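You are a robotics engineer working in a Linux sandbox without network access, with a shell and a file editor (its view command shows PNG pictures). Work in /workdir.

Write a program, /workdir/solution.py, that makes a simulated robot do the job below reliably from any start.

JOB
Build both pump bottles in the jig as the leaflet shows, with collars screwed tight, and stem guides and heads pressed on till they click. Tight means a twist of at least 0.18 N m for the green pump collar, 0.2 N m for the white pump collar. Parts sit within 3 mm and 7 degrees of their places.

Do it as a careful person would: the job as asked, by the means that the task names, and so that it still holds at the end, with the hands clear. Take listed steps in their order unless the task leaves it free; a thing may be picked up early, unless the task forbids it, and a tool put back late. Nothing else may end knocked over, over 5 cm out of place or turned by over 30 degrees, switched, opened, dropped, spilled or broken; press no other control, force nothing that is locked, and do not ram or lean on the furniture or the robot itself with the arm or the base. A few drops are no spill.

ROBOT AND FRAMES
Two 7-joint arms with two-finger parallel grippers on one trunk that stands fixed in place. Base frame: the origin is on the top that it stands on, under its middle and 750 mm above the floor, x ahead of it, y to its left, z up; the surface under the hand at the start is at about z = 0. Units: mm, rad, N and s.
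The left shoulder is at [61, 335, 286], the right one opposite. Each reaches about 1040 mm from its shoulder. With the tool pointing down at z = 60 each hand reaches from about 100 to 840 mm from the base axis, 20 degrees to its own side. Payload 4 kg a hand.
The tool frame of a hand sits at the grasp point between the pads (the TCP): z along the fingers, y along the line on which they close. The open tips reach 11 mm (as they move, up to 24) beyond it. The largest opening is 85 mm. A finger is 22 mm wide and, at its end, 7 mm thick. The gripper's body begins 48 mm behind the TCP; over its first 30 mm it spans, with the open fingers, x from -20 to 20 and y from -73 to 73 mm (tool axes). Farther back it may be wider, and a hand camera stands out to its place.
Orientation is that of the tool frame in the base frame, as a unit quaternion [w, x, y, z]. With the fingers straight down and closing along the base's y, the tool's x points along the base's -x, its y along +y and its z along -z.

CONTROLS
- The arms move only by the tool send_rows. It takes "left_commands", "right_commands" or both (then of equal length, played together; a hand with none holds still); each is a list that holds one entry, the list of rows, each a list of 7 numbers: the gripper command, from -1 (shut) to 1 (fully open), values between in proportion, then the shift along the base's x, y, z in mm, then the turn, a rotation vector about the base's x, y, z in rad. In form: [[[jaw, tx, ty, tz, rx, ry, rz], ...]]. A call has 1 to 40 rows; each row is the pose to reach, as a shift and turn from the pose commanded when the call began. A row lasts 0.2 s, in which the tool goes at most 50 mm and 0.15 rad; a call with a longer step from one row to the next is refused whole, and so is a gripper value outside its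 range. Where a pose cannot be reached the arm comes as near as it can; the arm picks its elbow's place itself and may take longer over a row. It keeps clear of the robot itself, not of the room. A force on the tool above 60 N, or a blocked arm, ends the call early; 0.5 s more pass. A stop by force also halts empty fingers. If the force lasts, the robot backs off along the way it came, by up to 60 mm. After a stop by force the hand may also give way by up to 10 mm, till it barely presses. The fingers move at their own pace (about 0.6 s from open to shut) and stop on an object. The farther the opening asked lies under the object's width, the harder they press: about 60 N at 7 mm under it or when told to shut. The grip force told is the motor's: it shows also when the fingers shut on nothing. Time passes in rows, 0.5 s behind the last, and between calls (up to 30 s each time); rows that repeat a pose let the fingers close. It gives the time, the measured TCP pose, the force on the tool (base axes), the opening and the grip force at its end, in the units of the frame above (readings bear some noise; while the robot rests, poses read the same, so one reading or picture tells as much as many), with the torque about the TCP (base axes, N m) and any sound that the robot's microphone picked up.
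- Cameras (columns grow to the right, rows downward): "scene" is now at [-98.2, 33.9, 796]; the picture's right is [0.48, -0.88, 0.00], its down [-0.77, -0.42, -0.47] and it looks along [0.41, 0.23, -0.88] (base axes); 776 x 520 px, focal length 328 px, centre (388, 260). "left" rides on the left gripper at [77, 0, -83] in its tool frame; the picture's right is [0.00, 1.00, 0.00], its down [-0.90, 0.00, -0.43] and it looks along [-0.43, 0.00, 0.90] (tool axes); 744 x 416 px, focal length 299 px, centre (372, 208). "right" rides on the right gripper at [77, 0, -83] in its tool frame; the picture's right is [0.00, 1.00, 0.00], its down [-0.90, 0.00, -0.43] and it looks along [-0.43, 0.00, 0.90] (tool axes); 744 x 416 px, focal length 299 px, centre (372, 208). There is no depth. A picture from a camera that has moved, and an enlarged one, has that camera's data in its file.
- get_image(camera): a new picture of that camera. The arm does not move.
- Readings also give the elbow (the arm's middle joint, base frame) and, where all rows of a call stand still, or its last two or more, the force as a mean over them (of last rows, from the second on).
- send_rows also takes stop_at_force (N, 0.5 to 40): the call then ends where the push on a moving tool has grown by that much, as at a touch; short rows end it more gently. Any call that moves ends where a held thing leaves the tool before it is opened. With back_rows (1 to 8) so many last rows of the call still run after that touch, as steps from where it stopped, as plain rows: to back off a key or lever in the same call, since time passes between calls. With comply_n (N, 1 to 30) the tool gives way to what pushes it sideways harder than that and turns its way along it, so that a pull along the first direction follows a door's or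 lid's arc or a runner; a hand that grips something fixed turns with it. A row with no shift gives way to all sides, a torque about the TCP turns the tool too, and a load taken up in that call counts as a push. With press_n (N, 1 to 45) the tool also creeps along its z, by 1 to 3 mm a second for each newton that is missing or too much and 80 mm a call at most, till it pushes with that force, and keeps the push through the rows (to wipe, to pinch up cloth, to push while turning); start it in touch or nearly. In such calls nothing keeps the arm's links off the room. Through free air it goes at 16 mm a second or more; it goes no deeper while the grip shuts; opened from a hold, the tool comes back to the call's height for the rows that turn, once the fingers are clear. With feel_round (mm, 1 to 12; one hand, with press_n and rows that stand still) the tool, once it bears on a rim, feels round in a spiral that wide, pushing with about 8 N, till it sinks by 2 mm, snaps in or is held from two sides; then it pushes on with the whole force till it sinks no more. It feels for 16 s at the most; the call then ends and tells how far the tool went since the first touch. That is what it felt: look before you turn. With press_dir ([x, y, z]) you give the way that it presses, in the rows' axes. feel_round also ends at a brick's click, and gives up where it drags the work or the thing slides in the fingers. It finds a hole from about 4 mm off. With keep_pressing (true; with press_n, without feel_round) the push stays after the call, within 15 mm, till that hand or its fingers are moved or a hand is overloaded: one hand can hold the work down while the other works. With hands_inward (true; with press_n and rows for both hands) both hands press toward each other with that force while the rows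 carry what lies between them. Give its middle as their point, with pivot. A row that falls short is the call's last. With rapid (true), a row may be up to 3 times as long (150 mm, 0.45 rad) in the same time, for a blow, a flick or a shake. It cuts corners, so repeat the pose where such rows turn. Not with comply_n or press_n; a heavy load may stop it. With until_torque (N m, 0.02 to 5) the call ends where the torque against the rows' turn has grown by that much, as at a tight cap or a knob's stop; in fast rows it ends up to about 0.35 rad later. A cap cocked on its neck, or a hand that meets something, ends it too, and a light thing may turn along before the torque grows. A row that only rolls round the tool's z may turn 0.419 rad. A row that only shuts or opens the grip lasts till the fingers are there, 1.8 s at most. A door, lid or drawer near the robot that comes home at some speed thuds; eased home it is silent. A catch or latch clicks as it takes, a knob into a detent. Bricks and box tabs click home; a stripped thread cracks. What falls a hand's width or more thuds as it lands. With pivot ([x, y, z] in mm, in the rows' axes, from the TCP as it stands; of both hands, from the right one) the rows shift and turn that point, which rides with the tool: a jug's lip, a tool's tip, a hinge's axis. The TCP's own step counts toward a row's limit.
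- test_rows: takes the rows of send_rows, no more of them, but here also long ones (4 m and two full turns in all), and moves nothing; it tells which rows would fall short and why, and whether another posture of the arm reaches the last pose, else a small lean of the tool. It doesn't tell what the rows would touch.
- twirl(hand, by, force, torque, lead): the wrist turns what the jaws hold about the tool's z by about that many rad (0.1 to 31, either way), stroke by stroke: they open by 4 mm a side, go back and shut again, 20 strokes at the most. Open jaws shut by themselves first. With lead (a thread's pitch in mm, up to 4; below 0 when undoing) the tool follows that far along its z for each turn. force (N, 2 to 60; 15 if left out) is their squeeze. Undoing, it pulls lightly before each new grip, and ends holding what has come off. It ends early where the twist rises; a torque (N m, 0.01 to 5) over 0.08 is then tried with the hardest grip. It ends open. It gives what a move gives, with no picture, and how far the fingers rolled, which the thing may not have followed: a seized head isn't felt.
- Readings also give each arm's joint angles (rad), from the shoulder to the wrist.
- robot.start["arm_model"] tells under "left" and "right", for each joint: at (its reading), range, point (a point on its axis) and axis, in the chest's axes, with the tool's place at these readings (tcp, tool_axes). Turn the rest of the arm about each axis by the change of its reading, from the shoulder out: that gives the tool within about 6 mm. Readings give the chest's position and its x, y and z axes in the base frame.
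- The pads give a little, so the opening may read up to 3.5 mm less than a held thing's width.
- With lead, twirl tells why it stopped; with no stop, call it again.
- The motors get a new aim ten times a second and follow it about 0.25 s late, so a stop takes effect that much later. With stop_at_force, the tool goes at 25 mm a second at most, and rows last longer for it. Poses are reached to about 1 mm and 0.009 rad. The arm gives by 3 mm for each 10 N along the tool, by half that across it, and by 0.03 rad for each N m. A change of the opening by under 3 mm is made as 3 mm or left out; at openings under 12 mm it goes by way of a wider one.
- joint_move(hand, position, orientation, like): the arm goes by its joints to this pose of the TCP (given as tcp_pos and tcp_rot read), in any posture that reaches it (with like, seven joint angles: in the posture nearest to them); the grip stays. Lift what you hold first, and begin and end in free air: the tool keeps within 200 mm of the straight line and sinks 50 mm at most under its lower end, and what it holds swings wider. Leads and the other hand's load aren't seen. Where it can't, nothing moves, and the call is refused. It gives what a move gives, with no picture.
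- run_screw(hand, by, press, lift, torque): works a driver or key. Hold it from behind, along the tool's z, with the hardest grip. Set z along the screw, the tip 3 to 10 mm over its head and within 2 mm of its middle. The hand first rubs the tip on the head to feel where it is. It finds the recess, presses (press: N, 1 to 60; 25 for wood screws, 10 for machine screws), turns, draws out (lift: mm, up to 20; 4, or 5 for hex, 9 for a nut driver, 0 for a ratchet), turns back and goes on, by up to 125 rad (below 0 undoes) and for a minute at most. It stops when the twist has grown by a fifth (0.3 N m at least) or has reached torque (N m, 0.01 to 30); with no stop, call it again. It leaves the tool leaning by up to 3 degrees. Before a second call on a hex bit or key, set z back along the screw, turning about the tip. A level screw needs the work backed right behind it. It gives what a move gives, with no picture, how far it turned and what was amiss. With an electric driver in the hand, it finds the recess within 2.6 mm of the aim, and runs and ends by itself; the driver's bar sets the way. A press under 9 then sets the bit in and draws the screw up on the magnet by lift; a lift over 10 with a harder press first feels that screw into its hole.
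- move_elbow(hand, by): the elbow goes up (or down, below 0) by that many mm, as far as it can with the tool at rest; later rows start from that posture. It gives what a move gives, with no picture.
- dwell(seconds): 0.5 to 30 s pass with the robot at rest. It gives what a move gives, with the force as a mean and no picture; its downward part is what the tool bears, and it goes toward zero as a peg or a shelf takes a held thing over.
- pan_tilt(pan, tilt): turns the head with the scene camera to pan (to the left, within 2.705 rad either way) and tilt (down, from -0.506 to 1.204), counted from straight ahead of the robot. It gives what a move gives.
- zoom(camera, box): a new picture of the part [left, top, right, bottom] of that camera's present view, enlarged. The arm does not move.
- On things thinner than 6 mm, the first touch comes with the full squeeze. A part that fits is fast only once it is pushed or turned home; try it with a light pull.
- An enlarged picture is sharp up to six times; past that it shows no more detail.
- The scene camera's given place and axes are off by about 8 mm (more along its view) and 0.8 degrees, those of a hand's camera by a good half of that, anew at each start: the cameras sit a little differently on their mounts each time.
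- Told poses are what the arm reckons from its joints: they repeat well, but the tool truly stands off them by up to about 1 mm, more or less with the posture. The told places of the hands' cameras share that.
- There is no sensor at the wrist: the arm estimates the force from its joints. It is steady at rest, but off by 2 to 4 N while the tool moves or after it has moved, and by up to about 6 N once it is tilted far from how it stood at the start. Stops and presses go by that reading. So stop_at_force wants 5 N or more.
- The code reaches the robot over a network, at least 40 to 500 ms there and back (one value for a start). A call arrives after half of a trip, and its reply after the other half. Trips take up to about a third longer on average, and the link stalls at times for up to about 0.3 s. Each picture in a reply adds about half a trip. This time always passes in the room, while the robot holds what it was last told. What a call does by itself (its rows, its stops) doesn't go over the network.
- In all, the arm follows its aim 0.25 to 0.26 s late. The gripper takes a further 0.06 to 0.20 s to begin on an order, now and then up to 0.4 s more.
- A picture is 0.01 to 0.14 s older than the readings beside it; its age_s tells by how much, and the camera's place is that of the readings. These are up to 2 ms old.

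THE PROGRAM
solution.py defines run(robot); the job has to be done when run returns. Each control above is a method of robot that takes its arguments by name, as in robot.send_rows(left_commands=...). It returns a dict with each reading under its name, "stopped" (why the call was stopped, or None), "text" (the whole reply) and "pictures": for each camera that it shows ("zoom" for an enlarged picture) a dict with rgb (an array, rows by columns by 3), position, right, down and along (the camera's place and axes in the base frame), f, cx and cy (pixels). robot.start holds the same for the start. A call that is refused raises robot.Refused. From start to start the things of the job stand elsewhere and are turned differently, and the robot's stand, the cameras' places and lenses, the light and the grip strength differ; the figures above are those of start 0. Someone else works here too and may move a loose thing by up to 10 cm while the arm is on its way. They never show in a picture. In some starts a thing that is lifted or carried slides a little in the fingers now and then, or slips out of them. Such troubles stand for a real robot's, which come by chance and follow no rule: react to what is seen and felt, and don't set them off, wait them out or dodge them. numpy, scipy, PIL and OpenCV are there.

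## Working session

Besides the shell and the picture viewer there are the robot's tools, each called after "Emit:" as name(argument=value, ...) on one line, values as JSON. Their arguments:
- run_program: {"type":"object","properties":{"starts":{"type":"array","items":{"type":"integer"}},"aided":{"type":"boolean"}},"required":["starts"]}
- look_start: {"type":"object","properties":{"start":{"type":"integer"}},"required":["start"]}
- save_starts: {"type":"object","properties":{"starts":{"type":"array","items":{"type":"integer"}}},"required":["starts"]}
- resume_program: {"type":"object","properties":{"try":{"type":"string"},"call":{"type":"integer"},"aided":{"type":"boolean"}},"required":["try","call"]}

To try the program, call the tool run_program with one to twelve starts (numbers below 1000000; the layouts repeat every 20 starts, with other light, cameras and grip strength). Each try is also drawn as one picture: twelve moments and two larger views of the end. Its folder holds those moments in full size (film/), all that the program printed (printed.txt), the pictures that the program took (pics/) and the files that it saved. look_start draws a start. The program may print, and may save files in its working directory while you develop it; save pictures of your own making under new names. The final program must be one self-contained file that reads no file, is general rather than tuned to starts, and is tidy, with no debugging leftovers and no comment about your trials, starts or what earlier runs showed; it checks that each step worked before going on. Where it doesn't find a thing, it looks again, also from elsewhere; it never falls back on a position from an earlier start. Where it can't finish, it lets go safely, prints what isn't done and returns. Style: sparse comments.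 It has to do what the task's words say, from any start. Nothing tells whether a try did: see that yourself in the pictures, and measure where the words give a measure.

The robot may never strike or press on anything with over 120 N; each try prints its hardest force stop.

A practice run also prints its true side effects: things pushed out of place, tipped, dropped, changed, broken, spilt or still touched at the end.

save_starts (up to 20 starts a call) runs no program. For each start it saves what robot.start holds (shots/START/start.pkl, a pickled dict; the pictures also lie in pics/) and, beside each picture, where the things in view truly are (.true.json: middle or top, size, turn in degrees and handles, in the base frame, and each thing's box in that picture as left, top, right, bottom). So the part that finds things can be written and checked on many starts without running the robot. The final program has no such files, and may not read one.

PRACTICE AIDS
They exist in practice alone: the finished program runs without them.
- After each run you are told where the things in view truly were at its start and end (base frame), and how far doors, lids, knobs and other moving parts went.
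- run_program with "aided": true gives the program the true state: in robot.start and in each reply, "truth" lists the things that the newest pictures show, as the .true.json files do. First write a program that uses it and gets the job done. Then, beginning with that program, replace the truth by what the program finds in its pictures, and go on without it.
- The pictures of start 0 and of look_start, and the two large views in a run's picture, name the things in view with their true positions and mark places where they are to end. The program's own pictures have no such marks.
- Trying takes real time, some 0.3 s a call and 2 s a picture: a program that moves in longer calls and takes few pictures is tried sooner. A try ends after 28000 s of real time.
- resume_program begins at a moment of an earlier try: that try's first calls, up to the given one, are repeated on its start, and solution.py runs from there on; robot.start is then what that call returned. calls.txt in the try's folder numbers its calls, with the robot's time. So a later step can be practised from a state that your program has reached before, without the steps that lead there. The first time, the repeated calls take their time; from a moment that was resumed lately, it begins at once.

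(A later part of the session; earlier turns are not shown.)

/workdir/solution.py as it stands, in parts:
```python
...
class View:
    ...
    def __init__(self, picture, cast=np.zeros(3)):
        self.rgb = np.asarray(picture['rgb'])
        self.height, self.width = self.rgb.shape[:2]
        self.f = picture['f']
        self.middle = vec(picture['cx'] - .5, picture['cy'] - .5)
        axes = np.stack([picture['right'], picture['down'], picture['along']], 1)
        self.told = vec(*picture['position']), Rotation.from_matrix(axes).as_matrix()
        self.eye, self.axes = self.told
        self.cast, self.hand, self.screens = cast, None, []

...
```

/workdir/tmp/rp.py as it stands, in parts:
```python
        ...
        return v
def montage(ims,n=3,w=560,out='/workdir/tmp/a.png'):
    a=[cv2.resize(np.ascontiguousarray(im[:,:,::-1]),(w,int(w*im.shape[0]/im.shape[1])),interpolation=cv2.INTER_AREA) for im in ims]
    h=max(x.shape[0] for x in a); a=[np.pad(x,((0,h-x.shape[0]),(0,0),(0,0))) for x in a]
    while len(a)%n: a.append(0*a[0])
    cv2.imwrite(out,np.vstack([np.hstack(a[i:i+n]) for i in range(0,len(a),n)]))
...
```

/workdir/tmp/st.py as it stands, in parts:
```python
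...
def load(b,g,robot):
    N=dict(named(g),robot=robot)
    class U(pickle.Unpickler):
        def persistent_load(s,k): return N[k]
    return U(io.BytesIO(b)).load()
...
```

Emit:
run_program(starts=[579,580,581,582,583,584,585,586,587,588,589,590])

```text
start 579: the program ran to its end; ended at 1176 s after 549 calls; force stops 0; side effects: none; picture: runs/045_start579/film.png
truly, at the start (base frame, mm): empty blue bottle middle [238.0, 424.0, 67.0], turned -7.0 degrees; pump chamber middle [390.0, 478.0, 78.0], turned -7.0 degrees; valve ball middle [252.0, 85.0, 17.0], turned 0.0 degrees; pump spring middle [325.0, -14.0, 15.0], turned 59.0 degrees; pump piston middle [337.0, 127.0, 27.0], turned 39.0 degrees; empty brown bottle middle [234.0, 508.0, 67.0], turned -25.0 degrees; pump chamber middle [382.0, 408.0, 78.0], turned -7.0 degrees; valve ball middle [252.0, 25.0, 17.0], turned 0.0 degrees; pump spring middle [279.0, 69.0, 21.0], turned -128.0 degrees; pump piston middle [322.0, 58.0, 33.0], turned 148.0 degrees; green pump collar middle [372.0, 25.0, 15.0], turned 0.0 degrees; green stem guide middle [412.0, 85.0, 12.0], turned 0.0 degrees; green spout head middle [452.0, 37.0, 23.0], turned -90.0 degrees; white pump collar middle [372.0, 85.0, 15.0], turned 0.0 degrees; white stem guide middle [448.0, -23.0, 6.0], turned 114.0 degrees; white spout head middle [452.0, 97.0, 23.0], turned -90.0 degrees
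truly, at the end (base frame, mm): empty blue bottle middle [279.0, 297.0, 69.0], turned -39.0 degrees; pump chamber middle [277.0, 203.0, 79.0], turned -22.0 degrees; pump piston middle [278.0, 204.0, 140.0], turned 52.0 degrees; empty brown bottle middle [277.0, 203.0, 69.0], turned -86.0 degrees; pump chamber middle [278.0, 297.0, 79.0], turned -27.0 degrees; pump piston middle [278.0, 297.0, 140.0], turned -174.0 degrees; green pump collar middle [279.0, 297.0, 124.0], turned 164.0 degrees; green stem guide middle [278.0, 297.0, 140.0], turned 90.0 degrees; green spout head middle [278.0, 309.0, 170.0], turned -90.0 degrees; white pump collar middle [277.0, 203.0, 124.0], turned 172.0 degrees; white stem guide middle [277.0, 203.0, 140.0], turned 159.0 degrees; white spout head middle [278.0, 216.0, 170.0], turned -90.0 degrees
Both pumps are built; the collars took 0.33 and 0.39 N m.

start 580: the program ran to its end; ended at 1263 s after 620 calls; force stops 0; side effects: none; picture: runs/045_start580/film.png
truly, at the start (base frame, mm): empty blue bottle middle [312.0, 334.0, 61.0], turned 77.0 degrees; pump chamber middle [323.0, 485.0, 78.0], turned 0.0 degrees; pump spring middle [273.0, 36.0, 21.0], turned 19.0 degrees; pump piston middle [216.0, 50.0, 33.0], turned 152.0 degrees; pump chamber middle [323.0, 415.0, 78.0], turned 0.0 degrees; pump spring middle [226.0, -14.0, 15.0], turned -84.0 degrees; pump piston middle [131.0, 119.0, 33.0], turned -24.0 degrees; green pump collar middle [312.0, -25.0, 9.0], turned 109.0 degrees; green stem guide middle [306.0, 98.0, 12.0], turned 3.0 degrees; green spout head middle [348.0, 52.0, 23.0], turned -87.0 degrees; white pump collar middle [266.0, 96.0, 15.0], turned 3.0 degrees; white stem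 guide middle [215.0, 110.0, 12.0], turned 175.0 degrees; white spout head middle [345.0, 112.0, 23.0], turned -87.0 degrees; pump leaflet middle [504.0, 186.0, 133.0], turned -87.0 degrees; pump parts board middle [247.0, 70.0, 10.0], turned -87.0 degrees; chamber board middle [248.0, 450.0, 64.0], turned -90.0 degrees
truly, at the end (base frame, mm): empty blue bottle middle [178.0, 298.0, 69.0], turned 107.0 degrees; pump chamber middle [178.0, 204.0, 79.0], turned 43.0 degrees; pump spring middle [178.0, 297.0, 104.0], turned -53.0 degrees; pump piston middle [178.0, 298.0, 140.0], turned 58.0 degrees; empty brown bottle middle [178.0, 204.0, 69.0], turned 147.0 degrees; pump chamber middle [178.0, 298.0, 79.0], turned 32.0 degrees; green pump collar middle [178.0, 298.0, 124.0], turned 169.0 degrees; green stem guide middle [178.0, 298.0, 140.0], turned -43.0 degrees; green spout head middle [178.0, 310.0, 170.0], turned -90.0 degrees; white pump collar middle [178.0, 204.0, 124.0], turned 141.0 degrees; white stem guide middle [178.0, 204.0, 140.0], turned 175.0 degrees; white spout head middle [178.0, 216.0, 170.0], turned -90.0 degrees
truly, parts that move: black spray button slides from 0 (shut) to 6 (open) mm: -0 at the start, -0 to -0 on the way, -0 at the end; green pump head slides from 0 (shut) to 11 (open) mm: -0 at the start, -0 to -0 on the way, -0 at the end
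the right arm finds no free way
Both pumps are built; the collars took 0.41 and 0.41 N m.

start 581: the program ran to its end; ended at 1269 s after 593 calls; force stops 0; side effects: none; picture: runs/045_start581/film.png
truly, at the start (base frame, mm): empty blue bottle middle [323.0, 394.0, 67.0], turned -155.0 degrees; pump chamber middle [438.0, 467.0, 78.0], turned -3.0 degrees; pump spring middle [280.0, 28.0, 21.0], turned -1.0 degrees; pump piston middle [363.0, 4.0, 33.0], turned 42.0 degrees; empty brown bottle middle [354.0, 500.0, 67.0], turned 81.0 degrees; pump chamber middle [435.0, 397.0, 78.0], turned -3.0 degrees; pump spring middle [320.0, -15.0, 7.0], turned 179.0 degrees; pump piston middle [346.0, 48.0, 33.0], turned -108.0 degrees; green pump collar middle [260.0, -10.0, 13.0], turned -82.0 degrees; green stem guide middle [255.0, 122.0, 12.0], turned 11.0 degrees; green spout head middle [433.0, -32.0, 11.0], turned 42.0 degrees; white pump collar middle [360.0, 87.0, 15.0], turned -1.0 degrees; white stem guide middle [400.0, 27.0, 12.0], turned -1.0 degrees; white spout head middle [429.0, 115.0, 17.0], turned -167.0 degrees; pump parts board middle [340.0, 62.0, 10.0], turned -91.0 degrees; pump jig middle [278.0, 250.0, 16.0], turned -90.0 degrees
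truly, at the end (base frame, mm): empty blue bottle middle [278.0, 298.0, 69.0], turned -171.0 degrees; pump chamber middle [277.0, 203.0, 79.0], turned -22.0 degrees; empty brown bottle middle [278.0, 204.0, 69.0], turned 65.0 degrees; pump chamber middle [278.0, 298.0, 79.0], turned -25.0 degrees; pump piston middle [278.0, 299.0, 140.0], turned -97.0 degrees; green pump collar middle [278.0, 298.0, 124.0], turned 35.0 degrees; green stem guide middle [278.0, 298.0, 140.0], turned 89.0 degrees; green spout head middle [278.0, 311.0, 170.0], turned -90.0 degrees; white pump collar middle [278.0, 204.0, 124.0], turned 173.0 degrees; white stem guide middle [277.0, 203.0, 140.0], turned -32.0 degrees; white spout head middle [278.0, 216.0, 170.0], turned -90.0 degrees
truly, parts that move: black spray button slides from 0 (shut) to 6 (open) mm: -0 at the start, -0 to -0 on the way, -0 at the end
Both pumps are built; the collars took 0.43 and 0.39 N m.

start 582: the program ran to its end; ended at 1200 s after 561 calls; force stops 0; side effects: none; picture: runs/045_start582/film.png
truly, at the start (base frame, mm): empty blue bottle middle [233.0, 429.0, 67.0], turned -110.0 degrees; pump chamber middle [427.0, 471.0, 78.0], turned -11.0 degrees; valve ball middle [252.0, 85.0, 17.0], turned 0.0 degrees; pump spring middle [240.0, 145.0, 7.0], turned 0.0 degrees; pump piston middle [451.0, -24.0, 27.0], turned -95.0 degrees; empty brown bottle middle [376.0, 510.0, 67.0], turned 167.0 degrees; pump chamber middle [414.0, 403.0, 78.0], turned -11.0 degrees; valve ball middle [252.0, 25.0, 17.0], turned 0.0 degrees; pump spring middle [234.0, -15.0, 15.0], turned -153.0 degrees; pump piston middle [332.0, 25.0, 35.0], turned 0.0 degrees; green pump collar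 middle [372.0, 25.0, 15.0], turned 0.0 degrees; green stem guide middle [421.0, 39.0, 12.0], turned -15.0 degrees; green spout head middle [365.0, -25.0, 11.0], turned 157.0 degrees; white pump collar middle [370.0, 129.0, 14.0], turned -23.0 degrees; white stem guide middle [304.0, 96.0, 12.0], turned 142.0 degrees; white spout head middle [452.0, 97.0, 23.0], turned -90.0 degrees
truly, at the end (base frame, mm): empty blue bottle middle [278.0, 298.0, 69.0], turned -139.0 degrees; pump chamber middle [278.0, 204.0, 79.0], turned -27.0 degrees; empty brown bottle middle [278.0, 203.0, 69.0], turned 124.0 degrees; pump chamber middle [279.0, 298.0, 79.0], turned -23.0 degrees; green pump collar middle [278.0, 298.0, 124.0], turned 136.0 degrees; green stem guide middle [279.0, 298.0, 140.0], turned -45.0 degrees; green spout head middle [278.0, 311.0, 170.0], turned -90.0 degrees; white pump collar middle [278.0, 203.0, 124.0], turned 121.0 degrees; white stem guide middle [278.0, 204.0, 140.0], turned 157.0 degrees; white spout head middle [277.0, 216.0, 170.0], turned -90.0 degrees
Both pumps are built; the collars took 0.36 and 0.45 N m.

start 583: the program ran to its end; ended at 1177 s after 565 calls; force stops 0; side effects: none; picture: runs/045_start583/film.png
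truly, at the start (base frame, mm): empty blue bottle middle [405.0, 377.0, 61.0], turned -163.0 degrees; pump chamber middle [373.0, 535.0, 78.0], turned 0.0 degrees; pump spring middle [236.0, 187.0, 7.0], turned 0.0 degrees; pump piston middle [360.0, 101.0, 33.0], turned 83.0 degrees; empty brown bottle middle [257.0, 508.0, 67.0], turned 17.0 degrees; pump chamber middle [373.0, 465.0, 78.0], turned 0.0 degrees; pump spring middle [261.0, 113.0, 21.0], turned 76.0 degrees; pump piston middle [189.0, 39.0, 27.0], turned 24.0 degrees; green pump collar middle [322.0, 75.0, 15.0], turned 0.0 degrees; green stem guide middle [362.0, 135.0, 12.0], turned 0.0 degrees; green spout head middle [238.0, 14.0, 11.0], turned 95.0 degrees; white pump collar middle [322.0, 135.0, 15.0], turned 0.0 degrees; white stem guide middle [326.0, 33.0, 6.0], turned -82.0 degrees; white spout head middle [404.0, 168.0, 11.0], turned 89.0 degrees; pump parts board middle [302.0, 110.0, 10.0], turned -90.0 degrees; dust cap middle [345.0, -198.0, 112.0], turned 40.0 degrees
truly, at the end (base frame, mm): empty blue bottle middle [229.0, 348.0, 69.0], turned -133.0 degrees; pump chamber middle [229.0, 348.0, 79.0], turned 9.0 degrees; empty brown bottle middle [229.0, 253.0, 69.0], turned -28.0 degrees; pump chamber middle [229.0, 253.0, 79.0], turned 2.0 degrees; green pump collar middle [229.0, 348.0, 124.0], turned 148.0 degrees; green stem guide middle [229.0, 348.0, 140.0], turned 1.0 degrees; green spout head middle [229.0, 360.0, 170.0], turned -90.0 degrees; white pump collar middle [229.0, 253.0, 124.0], turned 133.0 degrees; white stem guide middle [229.0, 253.0, 140.0], turned -82.0 degrees; white spout head middle [228.0, 266.0, 170.0], turned -90.0 degrees
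truly, parts that move: black spray button slides from 0 (shut) to 6 (open) mm: -0 at the start, -0 to -0 on the way, -0 at the end; green pump head slides from 0 (shut) to 11 (open) mm: -0 at the start, -0 to -0 on the way, -0 at the end
Both pumps are built; the collars took 0.50 and 0.53 N m.

start 584: the program ran to its end; ended at 1287 s after 580 calls; force stops 0; side effects: none; picture: runs/045_start584/film.png
truly, at the start (base frame, mm): empty blue bottle middle [230.0, 406.0, 67.0], turned -128.0 degrees; pump chamber middle [406.0, 486.0, 78.0], turned 2.0 degrees; valve ball middle [252.0, 85.0, 17.0], turned 0.0 degrees; pump spring middle [327.0, 49.0, 21.0], turned -125.0 degrees; pump piston middle [344.0, -21.0, 27.0], turned 175.0 degrees; empty brown bottle middle [338.0, 513.0, 67.0], turned 85.0 degrees; pump chamber middle [409.0, 417.0, 78.0], turned 2.0 degrees; valve ball middle [252.0, 25.0, 17.0], turned 0.0 degrees; pump spring middle [395.0, 38.0, 21.0], turned -92.0 degrees; pump piston middle [249.0, 115.0, 33.0], turned -92.0 degrees; green pump collar middle [300.0, 129.0, 13.0], turned -173.0 degrees; green stem guide middle [371.0, 114.0, 12.0], turned 86.0 degrees; green spout head middle [452.0, 37.0, 23.0], turned -90.0 degrees; white pump collar middle [308.0, -7.0, 14.0], turned 2.0 degrees; white stem guide middle [395.0, -18.0, 6.0], turned 32.0 degrees; white spout head middle [452.0, 97.0, 23.0], turned -90.0 degrees
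truly, at the end (base frame, mm): empty blue bottle middle [278.0, 298.0, 69.0], turned -127.0 degrees; pump chamber middle [278.0, 205.0, 79.0], turned -8.0 degrees; pump spring middle [279.0, 205.0, 104.0], turned -117.0 degrees; empty brown bottle middle [278.0, 204.0, 69.0], turned 56.0 degrees; pump chamber middle [278.0, 298.0, 79.0], turned -7.0 degrees; pump spring middle [279.0, 299.0, 104.0], turned -93.0 degrees; green pump collar middle [278.0, 298.0, 124.0], turned -15.0 degrees; green stem guide middle [278.0, 298.0, 140.0], turned 88.0 degrees; green spout head middle [278.0, 311.0, 170.0], turned -90.0 degrees; white pump collar middle [278.0, 204.0, 124.0], turned 147.0 degrees; white stem guide middle [278.0, 205.0, 140.0], turned 7.0 degrees; white spout head middle [278.0, 217.0, 170.0], turned -90.0 degrees
Both pumps are built; the collars took 0.37 and 0.36 N m.

start 585: the program ran to its end; ended at 1229 s after 576 calls; force stops 0; side effects: none; picture: runs/045_start585/film.png
truly, at the start (base frame, mm): empty blue bottle middle [169.0, 313.0, 65.0], turned 175.0 degrees; pump chamber middle [365.0, 385.0, 78.0], turned 5.0 degrees; pump spring middle [237.0, -114.0, 15.0], turned 134.0 degrees; pump piston middle [221.0, -31.0, 33.0], turned 98.0 degrees; empty brown bottle middle [207.0, 398.0, 67.0], turned 91.0 degrees; pump chamber middle [371.0, 315.0, 78.0], turned 5.0 degrees; pump piston middle [257.0, -27.0, 33.0], turned 29.0 degrees; green pump collar middle [397.0, -122.0, 9.0], turned -145.0 degrees; green stem guide middle [357.0, -10.0, 12.0], turned -4.0 degrees; green spout head middle [393.0, -61.0, 23.0], turned -94.0 degrees; white pump collar middle [317.0, -8.0, 15.0], turned -4.0 degrees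; white stem guide middle [310.0, -46.0, 12.0], turned -94.0 degrees; white spout head middle [397.0, -1.0, 23.0], turned -94.0 degrees; pump leaflet middle [571.0, -2.0, 133.0], turned -99.0 degrees; dust cap middle [655.0, 451.0, 108.0], turned -82.0 degrees; white spray button middle [655.0, 451.0, 109.0], slid to -0.0 (shut 0.0, open 6.0)
truly, at the end (base frame, mm): empty blue bottle middle [228.0, 197.0, 69.0], turned 174.0 degrees; empty brown bottle middle [228.0, 103.0, 69.0], turned 108.0 degrees; pump chamber middle [228.0, 197.0, 79.0], turned 49.0 degrees; green pump collar middle [228.0, 197.0, 124.0], turned -47.0 degrees; green stem guide middle [228.0, 197.0, 140.0], turned 43.0 degrees; green spout head middle [228.0, 209.0, 170.0], turned -90.0 degrees; white pump collar middle [228.0, 103.0, 124.0], turned 155.0 degrees; white stem guide middle [229.0, 102.0, 140.0], turned -47.0 degrees; white spout head middle [229.0, 115.0, 170.0], turned -90.0 degrees
truly, parts that move: white spray button slides from 0 (shut) to 6 (open) mm: -0 at the start, -0 to -0 on the way, -0 at the end; pink spray button slides from 0 (shut) to 6 (open) mm: -0 at the start, -0 to -0 on the way, -0 at the end; black spray button slides from 0 (shut) to 6 (open) mm: -0 at the start, -0 to -0 on the way, -0 at the end
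the brown bottle has not stayed in its place
the chamber is not between the fingers
Both pumps are built; the collars took 0.39 and 0.43 N m.

start 586: the program ran to its end; ended at 1204 s after 577 calls; force stops 0; side effects: none; picture: runs/045_start586/film.png
truly, at the start (base frame, mm): empty blue bottle middle [221.0, 449.0, 65.0], turned -163.0 degrees; pump chamber middle [423.0, 485.0, 78.0], turned 0.0 degrees; valve ball middle [252.0, 85.0, 17.0], turned 0.0 degrees; pump spring middle [440.0, -21.0, 7.0], turned 179.0 degrees; pump piston middle [280.0, 144.0, 21.0], turned -73.0 degrees; empty brown bottle middle [328.0, 487.0, 67.0], turned 0.0 degrees; pump chamber middle [423.0, 415.0, 78.0], turned 0.0 degrees; valve ball middle [252.0, 25.0, 17.0], turned 0.0 degrees; pump spring middle [232.0, 59.0, 21.0], turned 165.0 degrees; pump piston middle [308.0, 27.0, 33.0], turned -21.0 degrees; green pump collar middle [361.0, -8.0, 14.0], turned 43.0 degrees; green stem guide middle [412.0, 85.0, 12.0], turned 0.0 degrees; green spout head middle [452.0, 37.0, 23.0], turned -90.0 degrees; white pump collar middle [372.0, 85.0, 15.0], turned 0.0 degrees; white stem guide middle [412.0, 25.0, 12.0], turned 0.0 degrees; white spout head middle [452.0, 97.0, 23.0], turned -90.0 degrees
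truly, at the end (base frame, mm): empty blue bottle middle [279.0, 297.0, 69.0], turned -165.0 degrees; pump chamber middle [279.0, 203.0, 79.0], turned -111.0 degrees; pump piston middle [279.0, 203.0, 140.0], turned -87.0 degrees; empty brown bottle middle [279.0, 203.0, 69.0], turned -120.0 degrees; pump chamber middle [279.0, 297.0, 79.0], turned -23.0 degrees; green pump collar middle [279.0, 297.0, 124.0], turned -171.0 degrees; green stem guide middle [279.0, 297.0, 140.0], turned 105.0 degrees; green spout head middle [279.0, 310.0, 170.0], turned -90.0 degrees; white pump collar middle [279.0, 203.0, 124.0], turned 174.0 degrees; white stem guide middle [279.0, 203.0, 140.0], turned 32.0 degrees; white spout head middle [280.0, 215.0, 170.0], turned -90.0 degrees
Both pumps are built; the collars took 0.52 and 0.37 N m.

start 587: the program ran to its end; ended at 1267 s after 582 calls; force stops 0; side effects: none; picture: runs/045_start587/film.png
truly, at the start (base frame, mm): empty blue bottle middle [199.0, 401.0, 67.0], turned -79.0 degrees; pump chamber middle [374.0, 478.0, 78.0], turned -6.0 degrees; pump spring middle [268.0, 10.0, 21.0], turned 40.0 degrees; pump piston middle [303.0, 28.0, 33.0], turned 111.0 degrees; empty brown bottle middle [245.0, 495.0, 67.0], turned 82.0 degrees; pump chamber middle [367.0, 408.0, 78.0], turned -6.0 degrees; pump spring middle [307.0, -19.0, 7.0], turned -177.0 degrees; pump piston middle [276.0, 118.0, 33.0], turned 178.0 degrees; green pump collar middle [204.0, -25.0, 9.0], turned -62.0 degrees; green stem guide middle [282.0, 84.0, 12.0], turned 2.0 degrees; green spout head middle [402.0, 37.0, 23.0], turned -90.0 degrees; white pump collar middle [322.0, 85.0, 15.0], turned 0.0 degrees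; white stem guide middle [346.0, -7.0, 10.0], turned -92.0 degrees; white spout head middle [242.0, 91.0, 17.0], turned 89.0 degrees; pump parts board middle [302.0, 60.0, 10.0], turned -90.0 degrees; green pump head middle [704.0, 450.0, 160.0], slid to -0.0 (shut 0.0, open 11.0)
truly, at the end (base frame, mm): empty blue bottle middle [228.0, 297.0, 69.0], turned -81.0 degrees; pump chamber middle [229.0, 203.0, 79.0], turned -20.0 degrees; empty brown bottle middle [229.0, 203.0, 69.0], turned 52.0 degrees; pump chamber middle [229.0, 297.0, 79.0], turned 24.0 degrees; green pump collar middle [228.0, 297.0, 124.0], turned -3.0 degrees; green stem guide middle [229.0, 297.0, 140.0], turned 47.0 degrees; green spout head middle [229.0, 309.0, 170.0], turned -91.0 degrees; white pump collar middle [229.0, 203.0, 124.0], turned 165.0 degrees; white stem guide middle [229.0, 203.0, 140.0], turned -6.0 degrees; white spout head middle [229.0, 215.0, 170.0], turned -91.0 degrees
truly, parts that move: green pump head slides from 0 (shut) to 11 (open) mm: -0 at the start, -0 to -0 on the way, -0 at the end; black spray button slides from 0 (shut) to 6 (open) mm: -0 at the start, -0 to -0 on the way, -0 at the end
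Both pumps are built; the collars took 0.42 and 0.41 N m.

start 588: the program ran to its end; ended at 1443 s after 665 calls; force stops 0; side effects: none; picture: runs/045_start588/film.png
truly, at the start (base frame, mm): empty blue bottle middle [220.0, 433.0, 64.0], turned -176.0 degrees; pump chamber middle [423.0, 485.0, 78.0], turned 0.0 degrees; valve ball middle [252.0, 85.0, 17.0], turned 0.0 degrees; pump spring middle [369.0, -18.0, 15.0], turned 59.0 degrees; pump piston middle [285.0, 144.0, 21.0], turned 114.0 degrees; empty brown bottle middle [346.0, 495.0, 67.0], turned 102.0 degrees; pump chamber middle [423.0, 415.0, 78.0], turned 0.0 degrees; valve ball middle [252.0, 25.0, 17.0], turned 0.0 degrees; pump spring middle [322.0, 138.0, 7.0], turned 5.0 degrees; pump piston middle [332.0, 25.0, 35.0], turned 0.0 degrees; green pump collar middle [380.0, 128.0, 14.0], turned 21.0 degrees; green stem guide middle [317.0, -19.0, 6.0], turned 40.0 degrees; green spout head middle [446.0, -30.0, 11.0], turned 101.0 degrees; white pump collar middle [236.0, -11.0, 13.0], turned -104.0 degrees; white stem guide middle [331.0, 65.0, 12.0], turned -175.0 degrees; white spout head middle [420.0, 47.0, 17.0], turned -49.0 degrees
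truly, at the end (base frame, mm): empty blue bottle middle [278.0, 297.0, 69.0], turned -174.0 degrees; pump chamber middle [280.0, 203.0, 79.0], turned -90.0 degrees; valve ball middle [280.0, 203.0, 89.0], turned 35.0 degrees; pump spring middle [278.0, 296.0, 104.0], turned 34.0 degrees; pump piston middle [279.0, 203.0, 140.0], turned 168.0 degrees; empty brown bottle middle [279.0, 203.0, 69.0], turned -19.0 degrees; pump chamber middle [278.0, 297.0, 79.0], turned -32.0 degrees; pump spring middle [279.0, 203.0, 104.0], turned -6.0 degrees; pump piston middle [278.0, 297.0, 140.0], turned -33.0 degrees; green pump collar middle [278.0, 297.0, 124.0], turned 158.0 degrees; green stem guide middle [278.0, 297.0, 140.0], turned 24.0 degrees; green spout head middle [278.0, 309.0, 170.0], turned -89.0 degrees; white pump collar middle [279.0, 203.0, 124.0], turned -14.0 degrees; white stem guide middle [280.0, 203.0, 140.0], turned 154.0 degrees; white spout head middle [279.0, 216.0, 170.0], turned -90.0 degrees
the spring is not between the fingers
Both pumps are built; the collars took 0.39 and 0.37 N m.

start 589: the program ran to its end; ended at 1273 s after 584 calls; force stops 0; side effects: none; picture: runs/045_start589/film.png
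truly, at the start (base frame, mm): empty blue bottle middle [247.0, 389.0, 67.0], turned 93.0 degrees; pump chamber middle [429.0, 489.0, 78.0], turned 1.0 degrees; valve ball middle [252.0, 85.0, 17.0], turned 0.0 degrees; pump spring middle [413.0, 74.0, 21.0], turned -19.0 degrees; pump piston middle [360.0, 127.0, 27.0], turned -153.0 degrees; empty brown bottle middle [279.0, 469.0, 67.0], turned -12.0 degrees; pump chamber middle [430.0, 419.0, 78.0], turned 1.0 degrees; valve ball middle [252.0, 25.0, 17.0], turned 0.0 degrees; pump spring middle [231.0, 59.0, 21.0], turned -47.0 degrees; pump piston middle [273.0, -13.0, 27.0], turned 150.0 degrees; green pump collar middle [372.0, 25.0, 15.0], turned 0.0 degrees; green stem guide middle [294.0, 126.0, 11.0], turned 167.0 degrees; green spout head middle [311.0, 36.0, 17.0], turned -1.0 degrees; white pump collar middle [372.0, 85.0, 15.0], turned 0.0 degrees; white stem guide middle [351.0, -26.0, 6.0], turned -101.0 degrees; white spout head middle [452.0, 97.0, 23.0], turned -90.0 degrees
truly, at the end (base frame, mm): empty blue bottle middle [278.0, 297.0, 69.0], turned 109.0 degrees; pump chamber middle [278.0, 203.0, 79.0], turned -29.0 degrees; valve ball middle [278.0, 203.0, 89.0], turned -28.0 degrees; pump spring middle [277.0, 296.0, 104.0], turned -17.0 degrees; pump piston middle [278.0, 297.0, 140.0], turned -138.0 degrees; empty brown bottle middle [278.0, 204.0, 69.0], turned -45.0 degrees; pump chamber middle [278.0, 297.0, 79.0], turned 7.0 degrees; pump spring middle [277.0, 204.0, 104.0], turned -74.0 degrees; green pump collar middle [278.0, 297.0, 124.0], turned 145.0 degrees; green stem guide middle [278.0, 297.0, 140.0], turned 166.0 degrees; green spout head middle [278.0, 309.0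, 170.0], turned -90.0 degrees; white pump collar middle [278.0, 204.0, 124.0], turned 136.0 degrees; white stem guide middle [278.0, 203.0, 140.0], turned -116.0 degrees; white spout head middle [278.0, 215.0, 170.0], turned -90.0 degrees
Both pumps are built; the collars took 0.39 and 0.38 N m.

start 590: the program ran to its end; ended at 1370 s after 656 calls; force stops 0; side effects: none; picture: runs/045_start590/film.png
truly, at the start (base frame, mm): empty blue bottle middle [354.0, 446.0, 67.0], turned 164.0 degrees; pump chamber middle [430.0, 528.0, 78.0], turned 3.0 degrees; valve ball middle [252.0, 135.0, 17.0], turned 0.0 degrees; pump spring middle [261.0, 25.0, 15.0], turned 98.0 degrees; pump piston middle [370.0, 167.0, 33.0], turned -31.0 degrees; empty brown bottle middle [335.0, 525.0, 67.0], turned 3.0 degrees; pump chamber middle [434.0, 458.0, 78.0], turned 3.0 degrees; valve ball middle [252.0, 75.0, 17.0], turned 0.0 degrees; pump spring middle [404.0, 190.0, 7.0], turned 0.0 degrees; pump piston middle [271.0, 184.0, 6.0], turned 109.0 degrees; green pump collar middle [434.0, 27.0, 9.0], turned -86.0 degrees; green stem guide middle [412.0, 135.0, 12.0], turned 0.0 degrees; green spout head middle [452.0, 87.0, 23.0], turned -90.0 degrees; white pump collar middle [322.0, 35.0, 12.0], turned -168.0 degrees; white stem guide middle [379.0, 41.0, 10.0], turned -34.0 degrees; white spout head middle [325.0, 92.0, 17.0], turned -20.0 degrees
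truly, at the end (base frame, mm): empty blue bottle middle [278.0, 346.0, 69.0], turned 148.0 degrees; pump chamber middle [279.0, 253.0, 79.0], turned -13.0 degrees; pump piston middle [278.0, 346.0, 140.0], turned -62.0 degrees; empty brown bottle middle [279.0, 253.0, 69.0], turned -12.0 degrees; pump chamber middle [278.0, 346.0, 79.0], turned -20.0 degrees; pump spring middle [280.0, 252.0, 104.0], turned 16.0 degrees; green pump collar middle [278.0, 346.0, 124.0], turned 104.0 degrees; green stem guide middle [278.0, 346.0, 140.0], turned -30.0 degrees; green spout head middle [278.0, 358.0, 170.0], turned -90.0 degrees; white pump collar middle [279.0, 253.0, 124.0], turned -30.0 degrees; white stem guide middle [279.0, 253.0, 140.0], turned -20.0 degrees; white spout head middle [279.0, 265.0, 171.0], turned -90.0 degrees
Both pumps are built; the collars took 0.42 and 0.36 N m.
```

```bash
cd /workdir; cmp solution.py runs/045_start579/solution.py && echo same; cat > tmp/bores.py <<'E'
import glob,json,numpy as np,cv2
rows=[]
for d in sorted(glob.glob('/workdir/runs/045_start*')):
    ims=[]
    for f in sorted(glob.glob(d+'/pics/*zoom*.json'),key=lambda f:int(f.split('/')[-1].split('_')[0])):
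        j=json.load(open(f)); j=j.get('camera',j) if isinstance(j.get('camera'),dict) else j
        p,a=np.array(j['position']),np.array(j['along'])
        if abs(p[2]-333)<16 and j['f']>1300 and a[2]<-.9:
            im=cv2.imread(f[:-5]+'.png'); h,w=im.shape[:2]; r=int(j['f']*15/190)
            im=cv2.resize(im[max(h//2-r,0):h//2+r,w//2-r:w//2+r],(190,190),interpolation=cv2.INTER_AREA)
            im=cv2.convertScaleAbs(im,alpha=150/np.percentile(im,75))
            cv2.putText(im,d[-3:]+' '+f.split('/')[-1].split('_')[0],(2,14),0,.5,(0,255,255),1); ims.append(im)
    print(d[-3:],len(ims)); ims=ims[:5]
    rows.append(np.hstack(ims+[np.zeros((190,190,3),np.uint8)]*(5-len(ims))))
cv2.imwrite('/workdir/tmp/a.png',np.hstack([np.vstack(rows[:6]),np.vstack(rows[6:])]))
E
ls runs/045_start579/pics | head -5; python3 tmp/bores.py; python3 -c "
import cv2;print(cv2.imread('/workdir/runs/045_start585/film.png').shape)"
```

```text
same
000_left.json
000_left.png
000_right.json
000_right.png
000_scene.json
579 5
580 5
581 5
582 5
583 6
584 5
585 5
586 4
587 5
588 5
589 5
590 4
(1000, 1280, 3)
```

View /workdir/tmp/a.png

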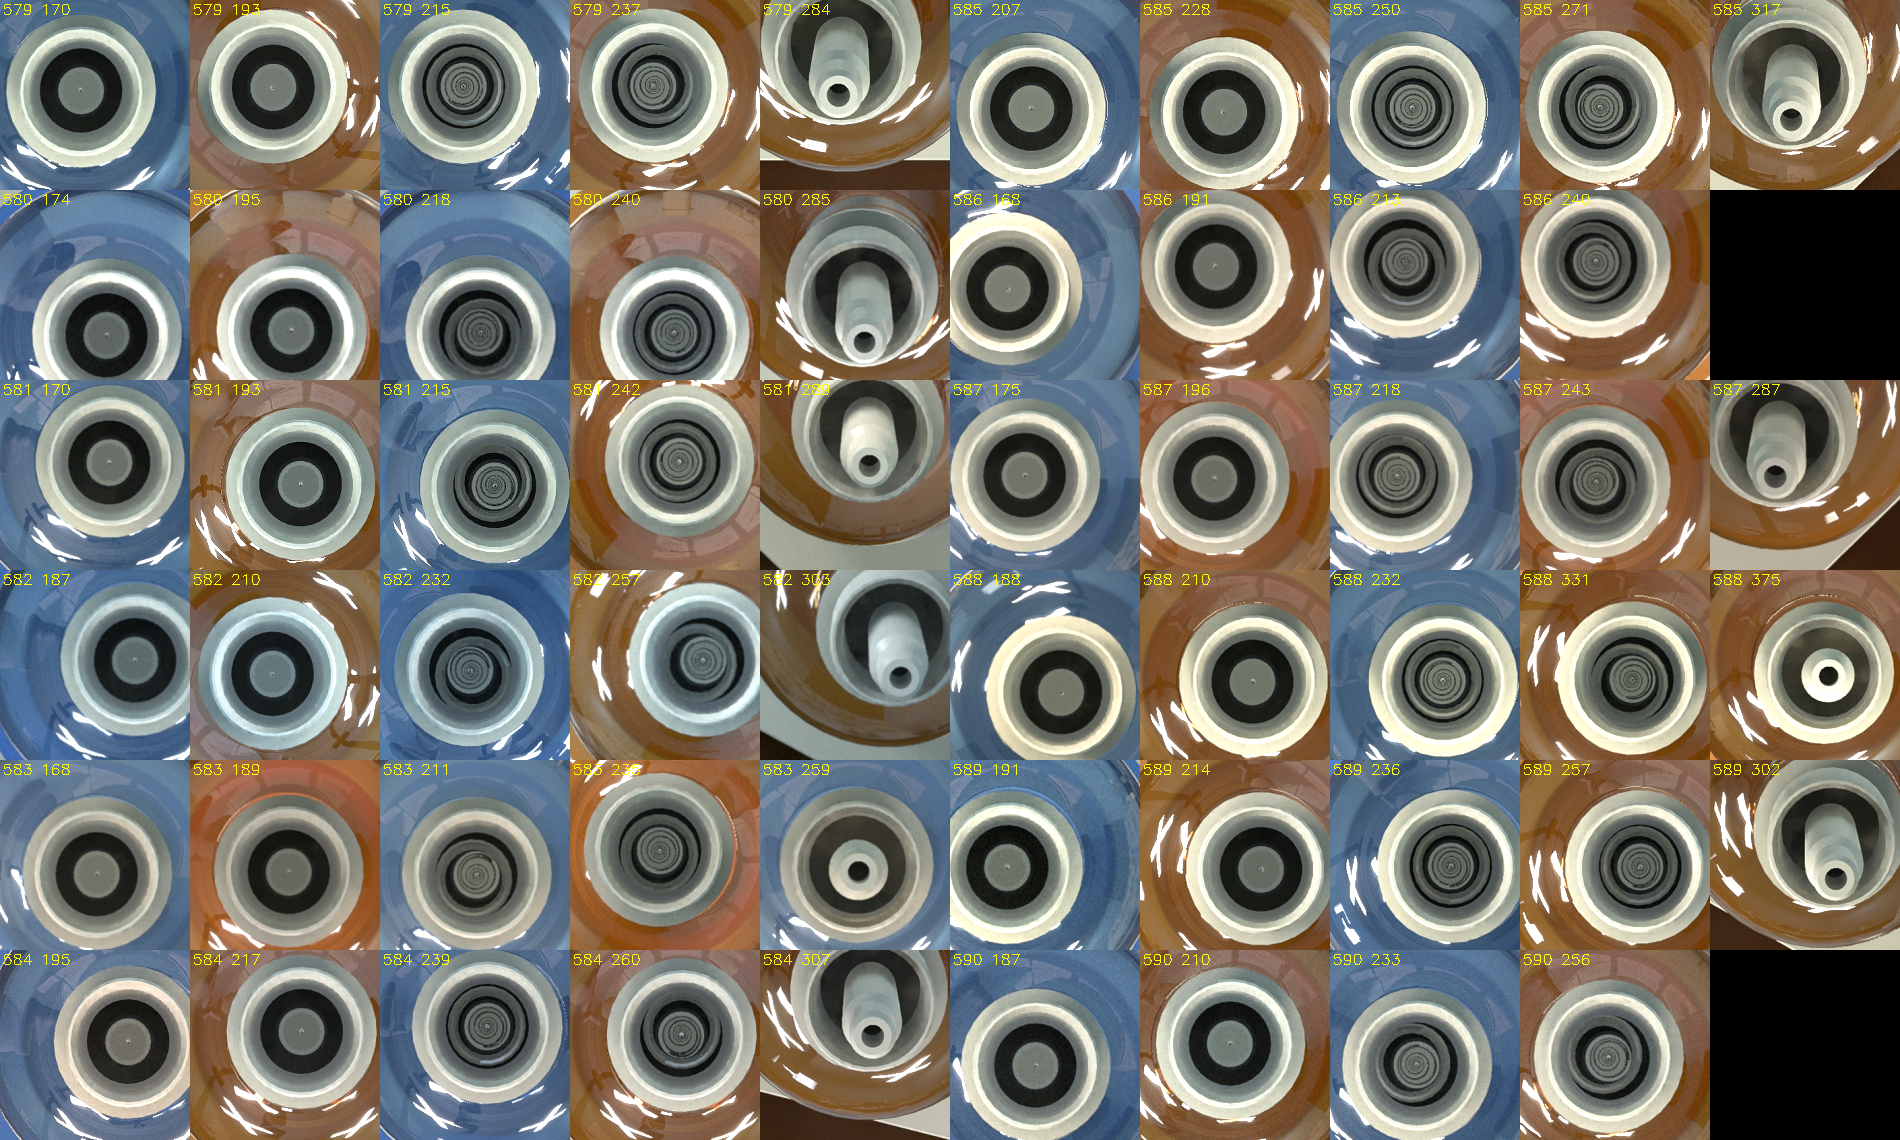

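View /workdir/runs/045_start585/film.png

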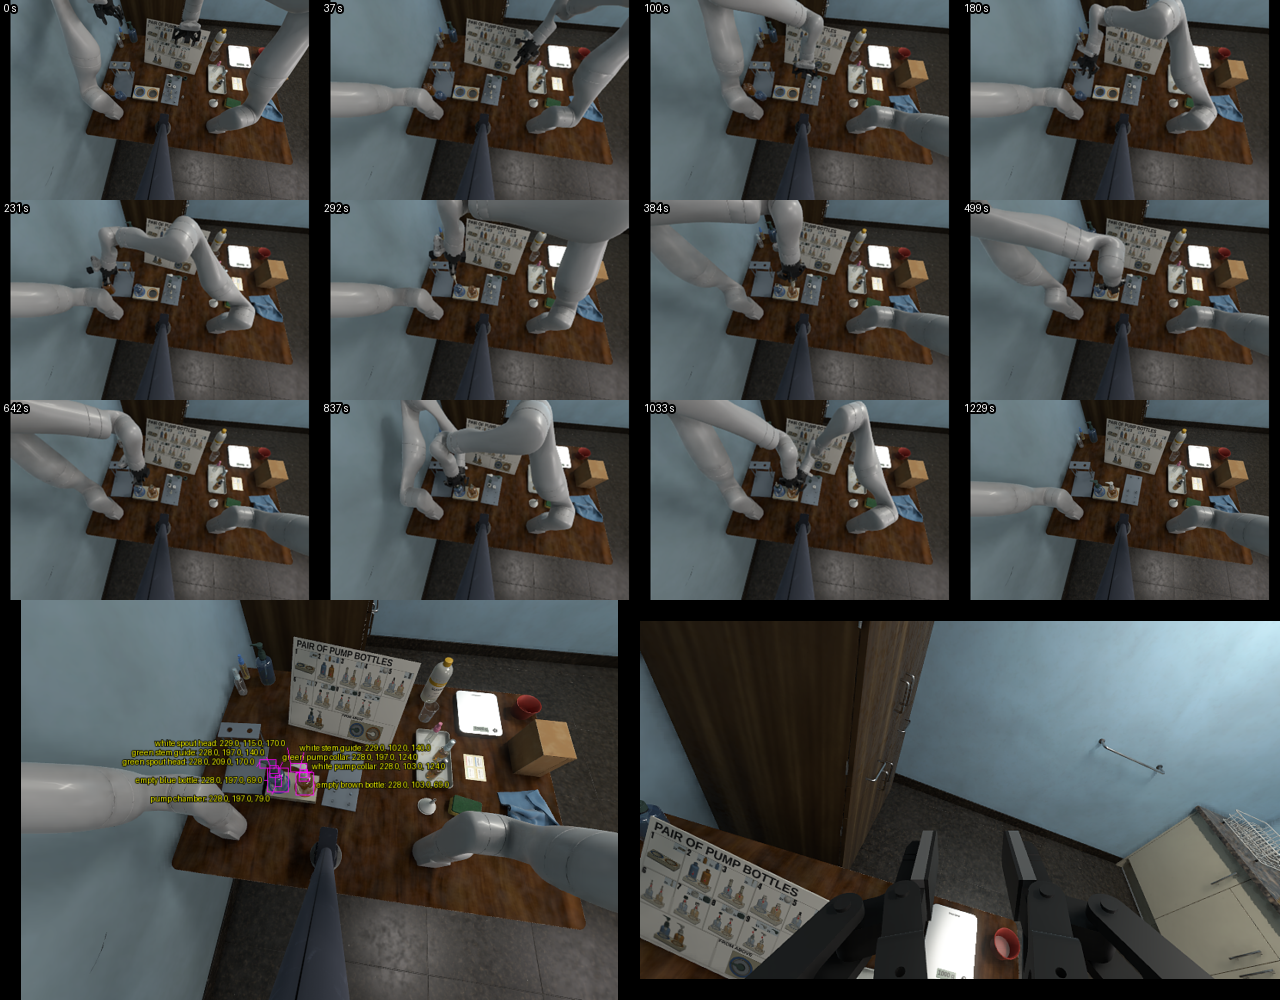

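```bash
cd /workdir; for s in 585 588 580; do echo == $s; cat runs/045_start$s/printed.txt; done; grep -v -E "^[0-9]+ [0-9.]+ s [a-z_]+$" runs/045_start5*/calls.txt | head -20
```

```text
== 585
the brown bottle has not stayed in its place
the chamber is not between the fingers
Both pumps are built; the collars took 0.39 and 0.43 N m.
== 588
the spring is not between the fingers
Both pumps are built; the collars took 0.39 and 0.37 N m.
== 580
the right arm finds no free way
Both pumps are built; the collars took 0.41 and 0.41 N m.
```

```bash
cd /workdir; cat > tmp/seq.py <<'E'
import glob,sys,numpy as np,cv2
d,a,b=sys.argv[1],int(sys.argv[2]),int(sys.argv[3]); ims=[]
for f in sorted(glob.glob(f'/workdir/runs/{d}/pics/*zoom*.png'),key=lambda f:int(f.split('/')[-1].split('_')[0])):
    n=int(f.split('/')[-1].split('_')[0])
    if a<=n<=b:
        im=cv2.resize(cv2.imread(f),(372,208),interpolation=cv2.INTER_AREA); im=cv2.convertScaleAbs(im,alpha=1.3); cv2.putText(im,str(n),(2,16),0,.6,(0,255,255),2); ims.append(im)
print(len(ims))
while len(ims)%5: ims.append(0*ims[0])
cv2.imwrite(sys.argv[4],np.vstack([np.hstack(ims[i:i+5]) for i in range(0,len(ims),5)]))
E
python3 tmp/seq.py 045_start585 70 190 tmp/a.png; python3 tmp/seq.py 045_start588 233 332 tmp/b.png; grep -n dwell runs/045_start58[058]/calls.txt
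```

```text
28
18
runs/045_start580/calls.txt:423:423 918.9 s dwell
runs/045_start580/calls.txt:424:424 920.0 s dwell
runs/045_start585/calls.txt:84:84 250.8 s dwell
runs/045_start585/calls.txt:85:85 251.9 s dwell
runs/045_start585/calls.txt:128:128 327.7 s dwell
runs/045_start585/calls.txt:129:129 328.8 s dwell
runs/045_start588/calls.txt:213:213 498.8 s dwell
runs/045_start588/calls.txt:214:214 499.8 s dwell
```

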